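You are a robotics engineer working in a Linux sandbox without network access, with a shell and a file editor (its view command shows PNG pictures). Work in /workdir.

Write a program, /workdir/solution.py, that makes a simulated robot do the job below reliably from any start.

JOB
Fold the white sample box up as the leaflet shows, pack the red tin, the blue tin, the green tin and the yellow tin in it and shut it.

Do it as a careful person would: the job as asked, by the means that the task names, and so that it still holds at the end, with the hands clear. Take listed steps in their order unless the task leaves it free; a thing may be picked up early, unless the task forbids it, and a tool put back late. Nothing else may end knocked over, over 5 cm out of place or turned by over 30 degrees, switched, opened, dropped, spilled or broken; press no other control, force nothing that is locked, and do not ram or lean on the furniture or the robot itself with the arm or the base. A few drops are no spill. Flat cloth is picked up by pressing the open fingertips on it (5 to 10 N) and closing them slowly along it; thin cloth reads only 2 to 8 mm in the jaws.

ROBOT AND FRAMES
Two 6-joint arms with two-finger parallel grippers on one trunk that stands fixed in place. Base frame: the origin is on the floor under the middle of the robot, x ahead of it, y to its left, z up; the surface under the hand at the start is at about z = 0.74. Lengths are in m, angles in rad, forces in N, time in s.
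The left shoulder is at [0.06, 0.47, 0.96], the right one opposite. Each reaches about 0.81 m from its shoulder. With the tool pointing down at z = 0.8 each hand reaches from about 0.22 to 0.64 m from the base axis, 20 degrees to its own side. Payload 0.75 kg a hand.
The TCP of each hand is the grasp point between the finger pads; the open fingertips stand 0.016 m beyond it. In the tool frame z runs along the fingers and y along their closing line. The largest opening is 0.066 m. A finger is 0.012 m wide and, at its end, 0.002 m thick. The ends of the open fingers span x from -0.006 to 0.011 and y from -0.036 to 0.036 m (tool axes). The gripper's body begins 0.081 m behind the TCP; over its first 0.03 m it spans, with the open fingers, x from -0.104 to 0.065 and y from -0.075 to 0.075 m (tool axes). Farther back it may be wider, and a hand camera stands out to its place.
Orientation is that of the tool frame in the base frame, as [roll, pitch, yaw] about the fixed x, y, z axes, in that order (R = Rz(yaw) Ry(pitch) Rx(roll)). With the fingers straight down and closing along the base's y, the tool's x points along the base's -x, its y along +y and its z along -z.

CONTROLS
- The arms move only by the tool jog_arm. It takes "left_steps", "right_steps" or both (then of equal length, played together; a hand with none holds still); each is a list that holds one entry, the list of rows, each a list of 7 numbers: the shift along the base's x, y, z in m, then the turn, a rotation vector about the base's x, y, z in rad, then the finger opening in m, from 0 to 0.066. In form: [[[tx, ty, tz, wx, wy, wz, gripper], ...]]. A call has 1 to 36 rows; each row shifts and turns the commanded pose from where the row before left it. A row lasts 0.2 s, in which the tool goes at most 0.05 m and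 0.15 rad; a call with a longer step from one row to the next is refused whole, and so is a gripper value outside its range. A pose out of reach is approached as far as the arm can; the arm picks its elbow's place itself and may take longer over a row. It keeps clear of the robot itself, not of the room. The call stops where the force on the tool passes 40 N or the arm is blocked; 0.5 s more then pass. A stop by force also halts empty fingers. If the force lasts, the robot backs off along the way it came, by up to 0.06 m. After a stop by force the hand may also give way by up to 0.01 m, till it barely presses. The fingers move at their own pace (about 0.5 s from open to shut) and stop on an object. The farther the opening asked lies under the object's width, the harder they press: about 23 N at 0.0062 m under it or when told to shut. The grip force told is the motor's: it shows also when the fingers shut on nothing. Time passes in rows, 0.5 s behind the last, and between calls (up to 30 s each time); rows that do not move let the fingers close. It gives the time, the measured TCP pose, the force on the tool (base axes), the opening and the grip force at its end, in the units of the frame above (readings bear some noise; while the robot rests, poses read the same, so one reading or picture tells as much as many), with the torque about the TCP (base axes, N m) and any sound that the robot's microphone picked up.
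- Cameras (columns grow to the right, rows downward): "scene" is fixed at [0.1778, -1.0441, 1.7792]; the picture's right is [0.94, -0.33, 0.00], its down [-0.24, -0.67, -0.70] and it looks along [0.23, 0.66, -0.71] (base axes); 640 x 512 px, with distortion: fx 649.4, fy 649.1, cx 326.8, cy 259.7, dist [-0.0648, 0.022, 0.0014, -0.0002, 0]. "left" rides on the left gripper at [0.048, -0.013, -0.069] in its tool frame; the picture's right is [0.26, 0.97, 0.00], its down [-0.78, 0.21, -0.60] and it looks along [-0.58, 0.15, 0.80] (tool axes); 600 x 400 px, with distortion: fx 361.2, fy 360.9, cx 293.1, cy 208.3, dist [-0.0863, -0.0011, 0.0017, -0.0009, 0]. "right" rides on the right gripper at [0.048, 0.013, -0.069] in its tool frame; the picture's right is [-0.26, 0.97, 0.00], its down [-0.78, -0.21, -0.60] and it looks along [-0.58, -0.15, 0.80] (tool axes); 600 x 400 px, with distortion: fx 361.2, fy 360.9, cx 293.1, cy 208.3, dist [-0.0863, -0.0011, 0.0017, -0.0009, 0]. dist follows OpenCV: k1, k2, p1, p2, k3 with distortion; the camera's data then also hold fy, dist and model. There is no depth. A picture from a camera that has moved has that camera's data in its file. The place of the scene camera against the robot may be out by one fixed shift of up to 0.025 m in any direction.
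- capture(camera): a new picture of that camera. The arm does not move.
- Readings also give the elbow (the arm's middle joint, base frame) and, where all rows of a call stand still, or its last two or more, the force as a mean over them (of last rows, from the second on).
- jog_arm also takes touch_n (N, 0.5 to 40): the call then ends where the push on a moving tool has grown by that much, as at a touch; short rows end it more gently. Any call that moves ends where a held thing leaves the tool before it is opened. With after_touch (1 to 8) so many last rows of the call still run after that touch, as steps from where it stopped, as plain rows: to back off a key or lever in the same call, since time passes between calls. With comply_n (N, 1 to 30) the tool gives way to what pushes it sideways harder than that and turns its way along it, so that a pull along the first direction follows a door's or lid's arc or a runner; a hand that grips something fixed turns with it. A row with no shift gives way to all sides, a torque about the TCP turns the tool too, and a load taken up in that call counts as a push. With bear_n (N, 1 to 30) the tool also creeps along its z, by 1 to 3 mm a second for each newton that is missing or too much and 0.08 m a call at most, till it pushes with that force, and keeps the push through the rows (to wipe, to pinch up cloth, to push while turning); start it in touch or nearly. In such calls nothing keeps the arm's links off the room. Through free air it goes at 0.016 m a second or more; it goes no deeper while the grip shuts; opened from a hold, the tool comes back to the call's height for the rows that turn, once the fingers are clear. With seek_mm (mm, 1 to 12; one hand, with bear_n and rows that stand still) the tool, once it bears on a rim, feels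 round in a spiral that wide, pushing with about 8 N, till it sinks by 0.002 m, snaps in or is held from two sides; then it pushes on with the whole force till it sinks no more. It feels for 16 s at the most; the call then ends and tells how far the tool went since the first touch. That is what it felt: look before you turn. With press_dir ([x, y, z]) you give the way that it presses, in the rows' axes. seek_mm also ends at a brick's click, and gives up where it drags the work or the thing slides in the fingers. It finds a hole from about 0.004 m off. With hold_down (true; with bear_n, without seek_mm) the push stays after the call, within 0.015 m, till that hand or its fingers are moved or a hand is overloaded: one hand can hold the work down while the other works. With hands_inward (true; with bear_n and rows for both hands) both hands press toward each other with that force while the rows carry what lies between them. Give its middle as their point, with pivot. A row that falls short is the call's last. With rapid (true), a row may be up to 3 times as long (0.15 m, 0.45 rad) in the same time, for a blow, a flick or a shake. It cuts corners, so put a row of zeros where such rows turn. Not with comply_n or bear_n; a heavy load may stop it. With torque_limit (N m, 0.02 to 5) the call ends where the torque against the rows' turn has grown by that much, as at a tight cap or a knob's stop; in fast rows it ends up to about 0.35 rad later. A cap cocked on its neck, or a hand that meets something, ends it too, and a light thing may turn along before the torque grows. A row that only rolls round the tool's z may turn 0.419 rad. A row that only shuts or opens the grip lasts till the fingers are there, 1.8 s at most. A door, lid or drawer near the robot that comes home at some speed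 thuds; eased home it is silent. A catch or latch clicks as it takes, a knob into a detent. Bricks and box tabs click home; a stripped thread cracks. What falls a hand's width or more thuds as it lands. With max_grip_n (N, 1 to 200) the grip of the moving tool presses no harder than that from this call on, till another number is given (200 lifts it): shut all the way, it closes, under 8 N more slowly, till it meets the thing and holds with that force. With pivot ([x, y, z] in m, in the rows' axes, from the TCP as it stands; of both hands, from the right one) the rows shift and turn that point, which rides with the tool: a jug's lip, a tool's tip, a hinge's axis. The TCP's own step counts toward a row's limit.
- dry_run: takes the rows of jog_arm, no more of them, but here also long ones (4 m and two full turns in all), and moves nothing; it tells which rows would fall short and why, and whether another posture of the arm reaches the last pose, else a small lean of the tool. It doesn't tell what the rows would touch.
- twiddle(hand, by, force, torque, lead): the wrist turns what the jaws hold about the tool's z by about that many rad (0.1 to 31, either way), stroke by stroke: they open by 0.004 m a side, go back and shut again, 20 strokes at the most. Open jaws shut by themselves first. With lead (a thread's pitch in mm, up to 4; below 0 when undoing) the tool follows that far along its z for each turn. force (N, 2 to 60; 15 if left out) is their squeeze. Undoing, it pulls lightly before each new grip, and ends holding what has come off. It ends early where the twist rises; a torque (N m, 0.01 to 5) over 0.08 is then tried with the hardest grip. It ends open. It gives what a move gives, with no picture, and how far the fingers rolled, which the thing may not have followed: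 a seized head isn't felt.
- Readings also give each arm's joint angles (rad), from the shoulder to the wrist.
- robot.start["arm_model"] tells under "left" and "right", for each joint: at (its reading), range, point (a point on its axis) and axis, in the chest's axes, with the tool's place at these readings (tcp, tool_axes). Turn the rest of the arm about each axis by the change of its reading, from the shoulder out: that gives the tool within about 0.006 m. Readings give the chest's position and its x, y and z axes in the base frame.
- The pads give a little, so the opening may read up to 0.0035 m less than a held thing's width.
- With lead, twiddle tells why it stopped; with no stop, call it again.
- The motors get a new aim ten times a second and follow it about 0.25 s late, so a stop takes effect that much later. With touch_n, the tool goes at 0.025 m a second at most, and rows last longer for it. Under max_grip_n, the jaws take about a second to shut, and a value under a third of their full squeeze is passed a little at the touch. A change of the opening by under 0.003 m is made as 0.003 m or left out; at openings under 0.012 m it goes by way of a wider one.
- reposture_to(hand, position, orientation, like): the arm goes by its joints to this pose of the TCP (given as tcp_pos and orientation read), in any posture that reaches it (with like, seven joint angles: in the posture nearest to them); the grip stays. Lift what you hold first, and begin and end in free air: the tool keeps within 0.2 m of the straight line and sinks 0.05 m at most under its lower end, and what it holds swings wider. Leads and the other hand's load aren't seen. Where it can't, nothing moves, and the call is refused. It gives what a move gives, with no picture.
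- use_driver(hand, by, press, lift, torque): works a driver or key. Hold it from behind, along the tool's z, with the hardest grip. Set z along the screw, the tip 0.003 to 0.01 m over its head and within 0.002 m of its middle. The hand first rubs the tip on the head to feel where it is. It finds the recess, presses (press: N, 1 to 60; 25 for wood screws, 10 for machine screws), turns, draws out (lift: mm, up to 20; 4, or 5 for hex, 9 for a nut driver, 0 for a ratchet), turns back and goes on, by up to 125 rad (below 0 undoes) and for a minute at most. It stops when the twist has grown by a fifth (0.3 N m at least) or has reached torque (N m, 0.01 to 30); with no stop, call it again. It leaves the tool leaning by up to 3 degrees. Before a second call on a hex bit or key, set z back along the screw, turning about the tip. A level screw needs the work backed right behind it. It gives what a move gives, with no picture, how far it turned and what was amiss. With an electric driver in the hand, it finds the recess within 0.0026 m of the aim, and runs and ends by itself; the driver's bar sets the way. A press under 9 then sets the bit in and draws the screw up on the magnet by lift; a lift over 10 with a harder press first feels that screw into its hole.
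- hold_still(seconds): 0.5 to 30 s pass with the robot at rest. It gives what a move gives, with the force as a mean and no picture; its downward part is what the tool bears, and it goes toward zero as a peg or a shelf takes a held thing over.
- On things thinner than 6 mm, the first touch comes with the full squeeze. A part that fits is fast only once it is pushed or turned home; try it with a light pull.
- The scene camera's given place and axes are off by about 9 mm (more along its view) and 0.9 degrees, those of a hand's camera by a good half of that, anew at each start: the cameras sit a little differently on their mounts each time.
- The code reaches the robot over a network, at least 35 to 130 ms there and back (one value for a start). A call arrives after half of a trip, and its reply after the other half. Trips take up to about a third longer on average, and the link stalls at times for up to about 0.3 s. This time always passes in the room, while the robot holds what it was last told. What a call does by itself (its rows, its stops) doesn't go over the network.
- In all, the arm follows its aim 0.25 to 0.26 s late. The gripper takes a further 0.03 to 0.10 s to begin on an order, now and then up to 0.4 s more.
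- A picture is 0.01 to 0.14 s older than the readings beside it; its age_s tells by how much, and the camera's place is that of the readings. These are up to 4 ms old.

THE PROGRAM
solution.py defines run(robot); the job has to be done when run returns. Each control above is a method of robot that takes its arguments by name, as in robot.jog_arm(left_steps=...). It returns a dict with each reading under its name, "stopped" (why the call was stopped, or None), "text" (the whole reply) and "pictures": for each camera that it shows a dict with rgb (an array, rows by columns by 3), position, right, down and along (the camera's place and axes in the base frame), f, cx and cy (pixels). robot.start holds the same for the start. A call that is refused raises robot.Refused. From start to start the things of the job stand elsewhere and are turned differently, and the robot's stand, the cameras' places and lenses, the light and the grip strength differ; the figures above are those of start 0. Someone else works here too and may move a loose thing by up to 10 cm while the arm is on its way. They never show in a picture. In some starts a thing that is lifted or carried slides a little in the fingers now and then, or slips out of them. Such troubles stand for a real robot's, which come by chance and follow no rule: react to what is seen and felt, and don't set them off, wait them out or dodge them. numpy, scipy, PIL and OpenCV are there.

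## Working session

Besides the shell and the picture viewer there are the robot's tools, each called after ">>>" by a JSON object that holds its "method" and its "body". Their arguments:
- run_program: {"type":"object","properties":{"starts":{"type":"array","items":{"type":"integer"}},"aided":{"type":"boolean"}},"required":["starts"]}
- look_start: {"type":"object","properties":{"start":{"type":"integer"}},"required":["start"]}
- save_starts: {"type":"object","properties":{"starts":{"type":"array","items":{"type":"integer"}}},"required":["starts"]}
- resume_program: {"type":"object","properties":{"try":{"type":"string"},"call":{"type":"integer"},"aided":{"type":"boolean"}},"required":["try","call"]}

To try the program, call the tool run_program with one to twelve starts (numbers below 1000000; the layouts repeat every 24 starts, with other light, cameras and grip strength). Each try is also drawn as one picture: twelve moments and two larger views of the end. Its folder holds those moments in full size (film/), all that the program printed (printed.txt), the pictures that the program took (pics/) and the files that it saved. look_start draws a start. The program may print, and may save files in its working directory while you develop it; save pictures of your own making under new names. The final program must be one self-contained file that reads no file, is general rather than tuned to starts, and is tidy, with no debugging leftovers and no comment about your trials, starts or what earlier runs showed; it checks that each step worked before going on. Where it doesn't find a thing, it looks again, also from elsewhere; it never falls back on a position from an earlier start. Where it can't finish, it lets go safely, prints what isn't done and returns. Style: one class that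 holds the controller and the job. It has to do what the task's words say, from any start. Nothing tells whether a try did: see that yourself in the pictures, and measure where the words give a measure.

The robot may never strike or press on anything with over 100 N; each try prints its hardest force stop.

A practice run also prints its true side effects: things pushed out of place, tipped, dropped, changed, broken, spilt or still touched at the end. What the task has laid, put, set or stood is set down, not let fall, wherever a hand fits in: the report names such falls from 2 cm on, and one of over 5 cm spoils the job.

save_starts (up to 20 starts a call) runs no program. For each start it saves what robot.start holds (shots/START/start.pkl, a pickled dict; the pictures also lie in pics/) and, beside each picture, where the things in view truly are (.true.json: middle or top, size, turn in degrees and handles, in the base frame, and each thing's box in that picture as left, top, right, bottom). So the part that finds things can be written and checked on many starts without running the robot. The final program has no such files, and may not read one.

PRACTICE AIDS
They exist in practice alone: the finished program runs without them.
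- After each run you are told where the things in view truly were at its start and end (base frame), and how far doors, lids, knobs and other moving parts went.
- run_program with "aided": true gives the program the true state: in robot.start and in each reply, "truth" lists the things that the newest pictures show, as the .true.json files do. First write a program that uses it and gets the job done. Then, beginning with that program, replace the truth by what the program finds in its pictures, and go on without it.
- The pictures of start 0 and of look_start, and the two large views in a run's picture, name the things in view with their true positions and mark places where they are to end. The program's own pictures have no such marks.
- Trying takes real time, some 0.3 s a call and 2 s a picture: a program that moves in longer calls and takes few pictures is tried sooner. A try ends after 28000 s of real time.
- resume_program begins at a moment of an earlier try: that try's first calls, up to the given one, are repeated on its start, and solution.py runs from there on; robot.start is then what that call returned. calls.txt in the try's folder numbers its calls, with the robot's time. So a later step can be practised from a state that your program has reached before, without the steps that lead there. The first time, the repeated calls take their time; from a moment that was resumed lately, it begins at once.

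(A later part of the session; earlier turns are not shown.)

View /workdir/v/a.png

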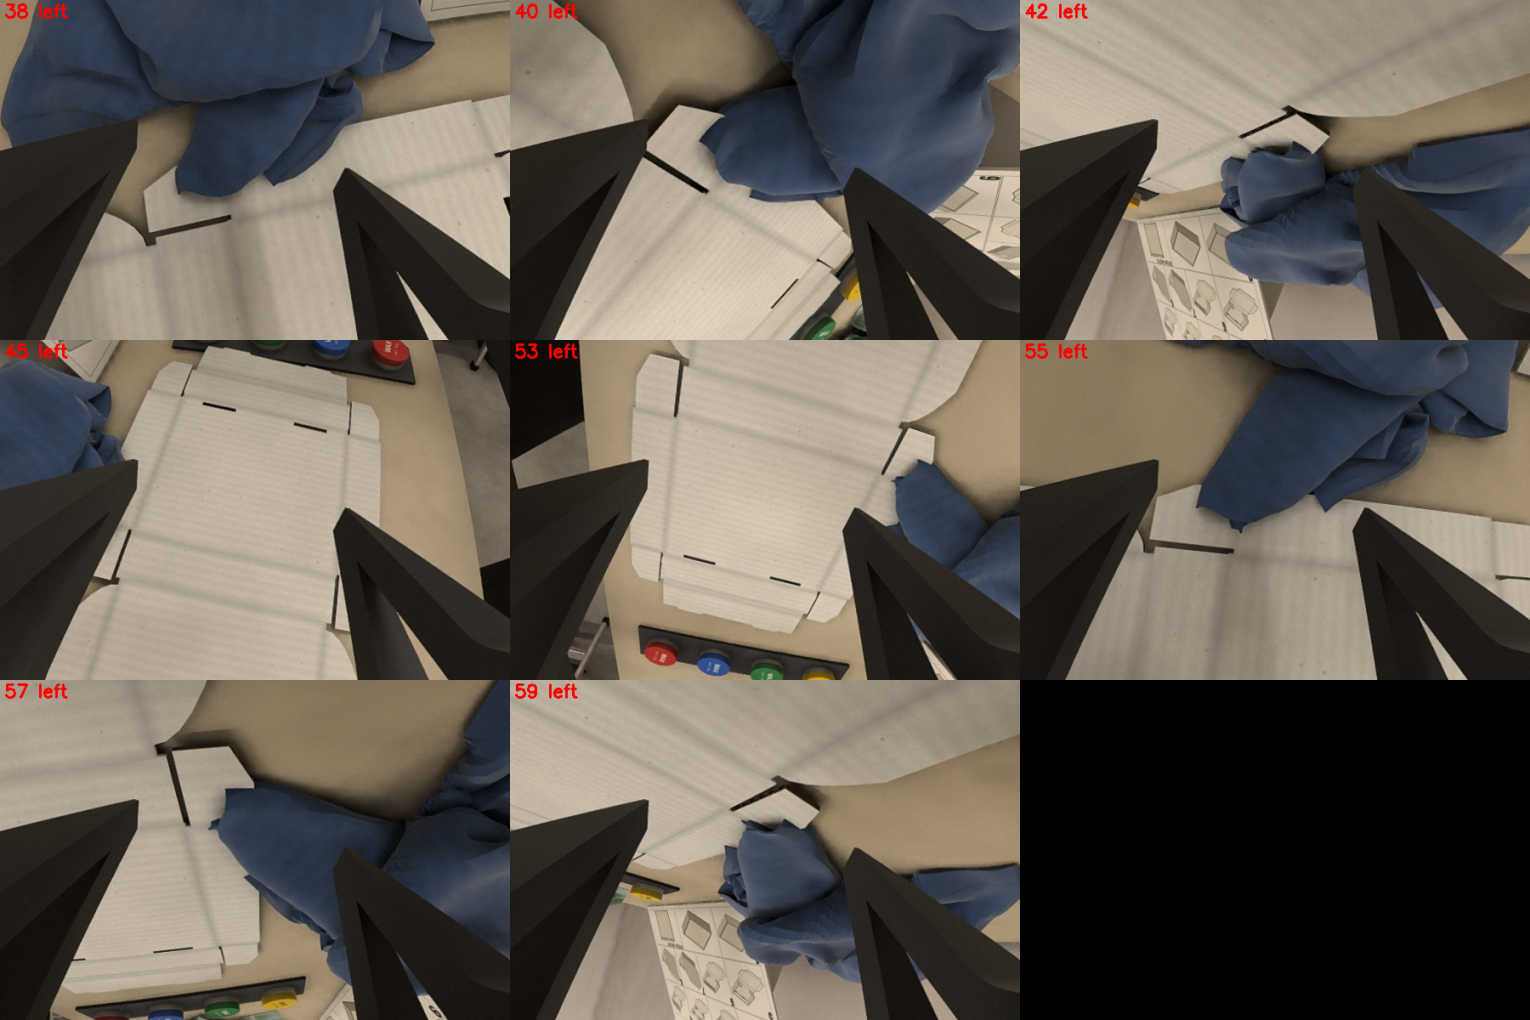

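```bash
cd /workdir && cp old/tidy2.py solution.py && wc -l solution.py && python3 -c "import ast;ast.parse(open('solution.py').read());print('ok')" && ls
```

```text
1922 solution.py
ok
dev
old
pics
runs
shots
solution.py
start0
v
```

```bash
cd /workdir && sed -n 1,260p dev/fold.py
```

```text
    # ------------------------------------------------------------------ handling the box

    @staticmethod
    def finger_at(point, axes, toward, opening=OPEN):
        """The pose that has one fingertip at a point and the other one toward a direction from it."""
        return point + axes[:, 1] * np.sign(axes[:, 1] @ toward) * opening / 2, axes, opening

    def corner_at(self, point, axes, toward, opening=OPEN):
        """The pose that has the lower corner of one fingertip at a point."""
        return self.finger_at(point + CORNER * axes[:, 0] * np.sign(axes[2, 0]), axes, toward, opening)

    @staticmethod
    def shifted(pose, shift):
        return pose[0] + shift, *pose[1:3], 0 * Z

    @staticmethod
    def dwell(pose, seconds):
        return [pose] * round(seconds / ROW)

    def work(self, hand, poses, step=0.006, **options):
        """Moves one hand while the other one, if it holds the box down, bears against its pushes."""
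        holder = OTHER[hand]
        tracks = {hand: self.line(hand, poses, step)}
        if self.force[holder][2] == -HOLD:
            tracks[holder] = [(self.goal[holder], self.grip[holder], -HOLD * Z - force * [0.7, 0.7, 0])
                              for _, _, force in tracks[hand]]
        self.drive(tracks, **options)

    def perform(self, hand, wishes, path, step=0.006, moving=None):
        """Goes to the start of path(axes) and along it, with the first wished axes that suit; returns them."""
        axes = self.choose(hand, wishes, path, moving)
        poses = path(axes)
        self.travel(hand, *poses[0][:3])
        self.work(hand, poses[1:], step)
        return axes

    def lift_off(self, hand, height=0.05):
        place, axes = self.tip(hand, self.goal[hand])
        self.move(hand, (place, axes, self.grip[hand], 0 * Z), (place + 0.006 * Z, axes), (place + height * Z, axes),
                  step=0.012)

    def back_off(self, first):
        """After a stop, lets go of the card and draws the hands back along their fingers, but for one that holds."""
        for hand in (first, OTHER[first]):
            place, axes = self.tip(hand)
            near = self.free_gap(hand, self.joints(hand), self.grip[hand], self.card_points()) < 0.02
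            if near and not self.force[hand].any():
                opening = min(self.reading[hand + "_grip_width"] + 0.012 * (hand == first), OPEN)
                with contextlib.suppress(Stopped):
                    self.move(hand, *self.dwell((place, axes, max(opening, 0), 0 * Z), 0.6),
                              (place - 0.04 * axes[:, 2] + 0.01 * Z, axes))

    def dragging(self, places, axes):
        """Poses that come down on the card with the shut fingers, drag it through some places and rise again."""
        pulls = 3.5 * self.unit(np.gradient(places, axis=0))
        first, last = (places[0], axes, 0, -7 * Z), (places[-1], axes, 0, -7 * Z)
        return [self.shifted(first, 0.06 * Z), self.shifted(first, 0.006 * Z), self.shifted(first, 0),
                *self.dwell(first, 0.6), *((place, axes, 0, pull - 7 * Z) for place, pull in zip(places, pulls)),
                *self.dwell(last, 0.6), self.shifted(last, 0), self.shifted(last, 0.06 * Z)]

    def reaching(self, hand, place, tilt):
        """Tool axes that lean away from a hand's shoulder toward a place, the best first."""
        x, y, _ = place - SHOULDER[hand]
        return self.around(np.degrees(np.arctan2(y, x) - self.box_yaw()), tilt, (30, 20))

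    def slide_blank(self):
        """Drags the blank under the fingertips, by both its ends, to its working place."""
        middle, yaw = self.at(0, 0, 2), self.box_yaw()
        shift = np.r_[self.bench - middle[:2], 0]
        shares = np.linspace(0, 1, int((np.linalg.norm(shift) + 0.25 * abs(yaw)) / 0.005) + 4)
        corners = [self.on("inner", (x, -166, -1.5)) for x in (-85, 85)]
        flat = all(z < TABLE + 0.009 and y > self.bench[1] - 0.2 for _, y, z in corners)
        tracks = {}
        self.park("left")
        for hand, y in (("right", -142 if flat else -20), ("left", 260)):
            places = [middle + shift * [share, min(1.5 * share, 1), 0]
                      + self.turn(-Z * yaw * share) @ (self.at(0, y, 2) - middle) for share in shares]
            path = functools.partial(self.dragging, np.array(places))
            poses = path(self.choose(hand, self.reaching(hand, np.mean(places, axis=0), 25), path))
            self.travel(hand, *poses[0][:3])
            tracks[hand] = self.line(hand, poses[1:], 0.01)
        self.drive(tracks)

    def slide_tray(self):
        """Draws the box by its locked front wall to its working place."""
        place, back = self.at(0, -78, 24), self.turn(-Z * self.box_yaw())
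        end = np.r_[self.bench, self.box_place[2]] + back @ (place - self.box_place)

        def path(axes):
            return [(place + 0.04 * Z, axes, 0.035), (place, axes, 0.035), *self.dwell((place, axes, 0.006), 1),
                    *self.dwell((end, back @ axes, 0.006), 0.6), *self.dwell((end, back @ axes, 0.035), 1),
                    (end + 0.04 * Z, back @ axes, 0.035)]

        self.park("left")
        self.perform("right", self.around(0, 10, (0, 10)), path)

    def in_place(self, allowed):
        return np.abs(self.box_place[:2] - self.bench).max() < allowed and abs(self.box_yaw()) < 7 * allowed

    def place_box(self, hand, allowed=0.014):
        """Looks at the box, and slides it to its working place, square to the robot, if it is not there."""
        for more in (0, 0, 0.003, 0.006, 0.01, 0.015):
            self.park(OTHER[hand])
            self.look(hand)
            if self.in_place(allowed + more):
                return
            try:
                self.slide_tray() if self.front_rolled() else self.slide_blank()
                self.box_place, self.box_axes = np.r_[self.bench, TABLE + CARD / 2], np.eye(3)
            except Stopped:
                self.back_off("right")
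        raise Unfinished("the box could not be slid to where both hands reach it")

    def holds(self, hand, x, y):
        miss = np.abs(self.tip(hand)[0] - self.at(x, y, 5))
        return self.force[hand].any() and np.all(miss < [0.015, 0.015, 0.008]) and abs(self.box_yaw()) < 0.18

    def hold(self, hand, x, y):
        """Holds the box's floor down with the shut fingers."""
        if self.holds(hand, x, y):
            return
        if self.force[OTHER[hand]].any():
            self.clear()
        self.park(OTHER[hand])
        if self.force[hand].any():
            self.lift_off(hand, 0.07)
        self.place_box(hand)
        self.park(OTHER[hand])
        place = self.at(x, y, 2)
        self.perform(hand, self.around(-80 * SIDE[hand], 40),
                     lambda axes: [(place + height * Z, axes, 0) for height in (0.06, 0.006, 0.002, 0)], 0.01)
        self.press(hand, -HOLD * Z)

    def pull_cloth(self, hand, place):
        """Pinches the cloth beside the blank and pulls it away, the harder the longer it sticks."""
        def path(axes):
            pinch = [(place, axes, opening, -5 * Z) for opening in np.linspace(OPEN, 0, 8)]
            return [self.shifted(pinch[0], 0.07 * (X + Z)), self.shifted(pinch[0], 0.05 * Z),
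                    self.shifted(pinch[0], 0.008 * Z), *self.dwell(pinch[0], 0.6), *pinch, *self.dwell(pinch[-1], 1),
                    self.shifted(pinch[-1], 0.006 * Z)]

        axes = self.perform(hand, self.around(-20 * SIDE[hand], 45, (20, 15)), path, 0.008)
        for number, pull in enumerate(np.linspace(4, 16, 14)):
            x = self.tip(hand)[0][0]
            if x < place[0] + 0.06:
                aim = np.array([x + 0.01, place[1] + 0.008 * (-1) ** number, TABLE + 0.012])
                self.work(hand, self.dwell((aim, axes, 0, pull * (X + 0.25 * Z)), 0.6))
        here = self.tip(hand)[0]
        self.work(hand, [*self.dwell((here, axes, OPEN, 0 * Z), 1), (here + 0.07 * Z, axes)])

    def free_blank(self):
        """Pulls a cloth that lies on the blank's far edge, or under it, back to its own side of the table."""
        for _ in range(7):
            self.park("right")
            self.look("left")
            views = []
            for y, azimuth in ((150, -10), (50, -35), (-40, -50)):
                self.point_camera("left", self.at(130, y, 0), azimuth, 25, 0.3)
                views.append(self.snap("left"))
            cloth, apart = self.find_cloth(views)
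            bare = cloth[apart > 0.016]
            if np.sum(apart < 0.012) < 3 or not len(bare):
                return
            nearest = np.argsort(np.linalg.norm(bare - cloth[apart.argmin()], axis=1))[:20]
            x, y, _ = self.in_box(bare[nearest].mean(0))
            hand = "left" if y > -10 else "right"
            try:
                self.hold(OTHER[hand], -50, np.clip(y, -50, 50))
                self.look(hand)
                self.pull_cloth(hand, self.at(x, y, 2))
            except Stopped:
                self.back_off(hand)
            self.clear()

    def achieve(self, what, hand, spot, panels, plan, *arguments, tries=6, effort=1.0):
        """With the box held down at a spot, looks at it and does to some panels what plan() names, till that is None.

        A move that has to be repeated is made with more force, and one that was stopped with less.
        """
        self.effort, last = {hand: effort, OTHER[hand]: 1.0}, None
        for attempt in range(tries + 1):
            try:
                self.hold(OTHER[hand], *spot)
                self.look(hand, panels)
                action = plan()
                if action is None:
                    return
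                if attempt < tries and self.holds(OTHER[hand], *spot):
                    self.effort[hand] *= 1.12 if action == last else 1
                    self.touched, last = panels, action
                    action(hand, *arguments)
            except Stopped:
                last = None
                self.back_off(hand)
        raise Unfinished(what)

    # ------------------------------------------------------------------ sides and ears

    def side_wishes(self, hand, sign, tilt=30):
        lean = self.turn(self.box_axes[:, 1] * np.radians(6 * sign))
        return [lean @ axes for axes in self.around(-90 * SIDE[hand], tilt, (0, 10))]

    def pry_side(self, hand, name, sign):
        """Eases a flat side's edge off the table with a fingertip, then takes it lower and lifts it slowly."""
        inward = -sign * self.box_axes[:, 0]
        self.effort[hand] = min(self.effort[hand], 1.15)

        def pose(axes, depth, angle, push=0, lift=0):
            point = self.on(name, (sign * (130.8 - depth), -48, -1.5), angle)
            return *self.corner_at(point, axes, inward), self.panel_axes(name, angle) @ [-sign * push, 0, lift]

        def stages(axes, first, last, count):
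            return [pose(axes, *stage) for stage in np.linspace(first, last, count)]

        def path(axes):
            first, last = pose(axes, -6, 0), pose(axes, 0, 35)
            take = [*self.dwell(first, 0.6), *self.dwell(pose(axes, -5, 0, 0, -4), 0.6),
                    *self.dwell(pose(axes, 1, 0, 11, -3), 1.2)]
            return [self.shifted(first, 0.02 * Z), *take, *self.dwell(pose(axes, 1, 7, 10, 3.5), 1.2),
                    *stages(axes, (1, 6, 8, 1), (-5, 5, 0, 0), 8), *take, *self.dwell(pose(axes, 1, 8, 11, 4), 0.8),
                    *stages(axes, (1, 16, 11, 5.5), (1, 46, 11, 8), 60), *self.dwell(pose(axes, 1, 46, 11, 8), 2),
                    last, self.shifted(last, 0.008 * Z - 0.025 * inward)]

        self.perform(hand, self.side_wishes(hand, sign, 40), path, 0.003)
        self.expect({name: 22})

    def sweep_side(self, hand, name, sign):
        """Sweeps a side that is off the table past upright with the inside of a finger."""
        inward, now = -sign * self.box_axes[:, 0], self.angle(name)

        def pose(axes, angle, push=0):
            point = self.on(name, (sign * 130.8, -45, -1.5), angle) - 0.012 * Z
            if angle > 90:
                point = self.on(name, (sign * 118.8, -45, -1.5), angle)
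            point[2] = max(point[2], TABLE + 0.001)
            return *self.finger_at(point, axes, inward), push * self.face(name, max(angle, 60))

        def path(axes):
            first = pose(axes, now)
            return [self.shifted(first, 0.03 * Z - 0.009 * inward),
                    *self.dwell(self.shifted(first, -0.009 * inward), 0.6), first,
                    *(pose(axes, angle, 5) for angle in np.linspace(now, 125, 10)), *self.dwell(pose(axes, 125, 5), 1),
                    pose(axes, 90), pose(axes, 50), self.shifted(pose(axes, 50), 0.035 * Z)]

        self.perform(hand, self.side_wishes(hand, sign), path, 0.005)
        self.expect({name: 65})

    def crease_side(self, hand, name, sign):
        """Presses a side nearly flat onto the floor, so that it springs back to upright."""
        inward, now = -sign * self.box_axes[:, 0], self.angle(name)

        def pose(axes, angle, push=0, off=0):
            point = self.on(name, (sign * 121, -45, -1.5), angle) - off * inward
            return *self.corner_at(point, axes, inward, 0.02 + off), push * self.face(name, angle)

        def path(axes):
            first, last = pose(axes, now, 0, 0.012), pose(axes, 85, 0, 0.008)
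            return [self.shifted(first, 0.03 * Z), first, pose(axes, max(now, 90), 2),
                    pose(axes, 120, 4), *(pose(axes, *stage) for stage in np.linspace((135, 5), (160, 12), 25)),
```

```bash
cd /workdir && cat dev/job.py && cat dev/xe.py && cat dev/build.py
```

```text
    # ------------------------------------------------------------------ getting ready

    def viewpoint(self, hand, target, axes, distance):
        """Place of the fingertips at which the camera has a target in the free part of its picture."""
        ray = self.turn(CAMERA_TURN[hand]) @ self.unit([0, -0.18, 1])
        return target - axes @ (CAMERA_PLACE[hand] - TIP + distance * ray)

    def point_camera(self, hand, target, azimuth, slant, distance):
        """Has a camera look at a target toward an azimuth, slanting from straight down (degrees)."""
        to_tool = self.tool_axes(self.turn(CAMERA_TURN[hand]) @ [0, -0.1, 1], Y).T

        def path(sight):
            axes = sight @ to_tool
            return [(target - distance * sight[:, 2] - axes @ (CAMERA_PLACE[hand] - TIP), axes, OPEN)]

        wishes = [self.pointing(azimuth, slant, roll) for roll in (0, 20, -20, 40, -40, 65, -65, 90)]
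        self.travel(hand, *path(self.choose(hand, wishes, path, None, 0.03))[0])

    def sights(self, hand, panels):
        """Targets (mm from the box's middle), azimuths, slants and distances from which a hand sees some panels."""
        lid, side = self.angle("back") + self.angle("lid"), SIDE[hand]
        if hand == "left" and ("lid" in panels or lid > 15):
            target = (0, np.interp(lid, [100, 170], [110, 20]), 70)
            ways = (-10, 30, 0.34), (-90, 5, 0.35), (-45, 35, 0.36), (-25, 20, 0.39)
        else:
            x, y, _ = self.in_box(self.card_points()[self.card_panel == self.names.index(panels[0])].mean(0))
            target = (0.6 * x, np.clip(0.5 * y + 35 * side, -55, 55), 20)
            ways = (-90 * side, 28, 0.27), (-55 * side, 30, 0.28), (-110 * side, 38, 0.27), (-60 * side, 15, 0.38)
        return [(target, *way) for way in ways]

    def look(self, hand, panels=("floor",), sights=None):
        """Fits the box to what a hand's camera shows of it; what was touched is looked at from two places."""
        views = []
        for target, azimuth, slant, distance in sights or self.sights(hand, panels):
            with contextlib.suppress(Hemmed):
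                self.point_camera(hand, self.at(*target), azimuth + np.degrees(self.box_yaw()), slant, distance)
                views = [*views[-1:], self.snap(hand)]
                if len(views) > bool(self.touched) and self.recognise(views):
                    self.touched = ()
                    return
        raise Unfinished("the box was not recognised")

    def watch(self):
        """Looks at the box with the left hand, from where that is out of the right one's way."""
        ways = (-25, 30, 0.4), (-45, 25, 0.42), (-10, 35, 0.38), (-35, 35, 0.44)
        self.look("left", sights=[((0, 0, 20), *way) for way in ways])

    def look_for_blank(self):
        """Returns a view from high up in which the flat blank was found."""
        box = self.box_place, self.box_axes
        for hand, target in (("left", (0.46, 0.06)), ("right", (0.42, 0.0)), ("left", (0.36, 0.2)),
                             ("right", (0.4, -0.15)), ("left", (0.55, 0.1))):
            self.park(OTHER[hand])
            axes = self.pointing(-50 * SIDE[hand], 0)
            self.travel(hand, self.viewpoint(hand, np.array([*target, TABLE]), axes, 0.38), axes, OPEN)
            view = self.snap(hand)
            if self.sight_blank(view, 180):
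                return view
            self.box_place, self.box_axes = box
        raise Unfinished("the flat box was not found")

    def survey_poses(self, hand, count, seed):
        """Poses, as unlike one another as can be, from which the camera sees much of the blank."""
        random = np.random.default_rng(seed)
        card, poses = self.card_points(), []
        for _ in range(4000):
            azimuth, tilt, roll, distance = random.uniform([-90, -5, -180, 0.2], [90, 45, 180, 0.29])
            axes = self.pointing(azimuth - 50 * SIDE[hand], tilt, roll)
            place = self.viewpoint(hand, self.at(0, random.uniform(-50, 110), 0), axes, distance)
            q = self.joints_for(hand, place, axes)
            if (self.joint_room(q) > 0.12 and place[2] > 0.83 and self.camera(hand, q)[1][2] @ [0, -0.18, 1] < -0.7
                    and self.free_gap(hand, q, OPEN, card) > 0.05):
                poses.append((place, axes, q))
            if len(poses) == 120:
                break
        chosen = poses[:1]
        while 0 < len(chosen) < count:
            chosen.append(max(poses, key=lambda a: min(np.linalg.norm((a[2] - b[2]) * [3, 2, 1, 1, 1, 0.5])
                                                       for b in chosen)))
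        return sorted(chosen, key=lambda pose: pose[2][5])

    def survey(self, count):
        """Finds the blank and, from so many views of it by each camera, where the hands truly are."""
        for attempt in range(3):
            views = [self.look_for_blank()]
            for hand in HANDS:
                self.park(OTHER[hand])
                for place, axes, _ in self.survey_poses(hand, count + attempt, attempt):
                    self.travel(hand, place, axes)
                    views.append(self.snap(hand))
            if self.calibrate(views):
                return
        raise Unfinished("the arms could not be calibrated on the flat box")

    def get_ready(self):
        for hand in HANDS:
            self.take_over(hand)
        self.clear()
        self.survey(6)

    def lay_out(self):
        """Finds the tins, and from them the leaflet beyond and a working place for the box beside them."""
        for colour in TINS:
            if colour not in self.tins:
                self.find_tin(colour)
        x, y = np.transpose(list(self.tins.values()))
        self.leaflet_foot = max(x.max(), np.median(x) + 0.117) + 0.075
        self.bench = np.array([BENCH[0], np.clip(y[np.argsort(np.abs(x - BENCH[0]))[:2]].max() + 0.24, BENCH[1], 0.03)])

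    def bring_blank(self):
        """Brings the blank to its working place, where it lies flat on the bare table, and calibrates on it anew."""
        self.place_box("left", 0.009)
        self.free_blank()
        self.survey(9)
def close(s,hand="left"):
    s.park(OTHER[hand])
    for az,sl,d in ((-10,20,.17),(-90,45,.17),(-130,60,.2),(-60,65,.2)):
        try:
            s.point_camera(hand,s.at(122,65,3),az,sl,d); s.snap(hand); print(s.n,'snap',az,sl)
        except Hemmed: print('hemmed',az,sl)
def exp(s):
    global LIMIT; LIMIT=2400
    job(s,0,1); close(s); print('real',time.time()-T0); s.mark('before')
    s.place_box("left",0.009); s.tell(); print('real',time.time()-T0)
    close(s); print('real',time.time()-T0)
import sys,glob,pickle,base64,zlib,os
D=os.path.dirname(os.path.abspath(__file__))+'/'
PARTS=['core.py','plan.py','see.py','job.py','fold.py','pack.py']
def source(): return ''.join(open(D+p).read() for p in PARTS)
def rundir(run,start='*'): return sorted(glob.glob(f'/workdir/runs/{int(run):03d}_start{start}'))[0]
if __name__=='__main__':
    state=''
    if len(sys.argv)>2:
        st=pickle.load(open(rundir(sys.argv[2],sys.argv[3])+'/states.pkl','rb'))[int(sys.argv[4])]
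        state=base64.b64encode(zlib.compress(pickle.dumps(st))).decode()
    src=source()+open(D+'devtail.py').read()+open(D+sys.argv[1]+'.py').read()+f'STATE={state!r}\n'
    compile(src,'solution.py','exec'); open('/workdir/solution.py','w').write(src)
```

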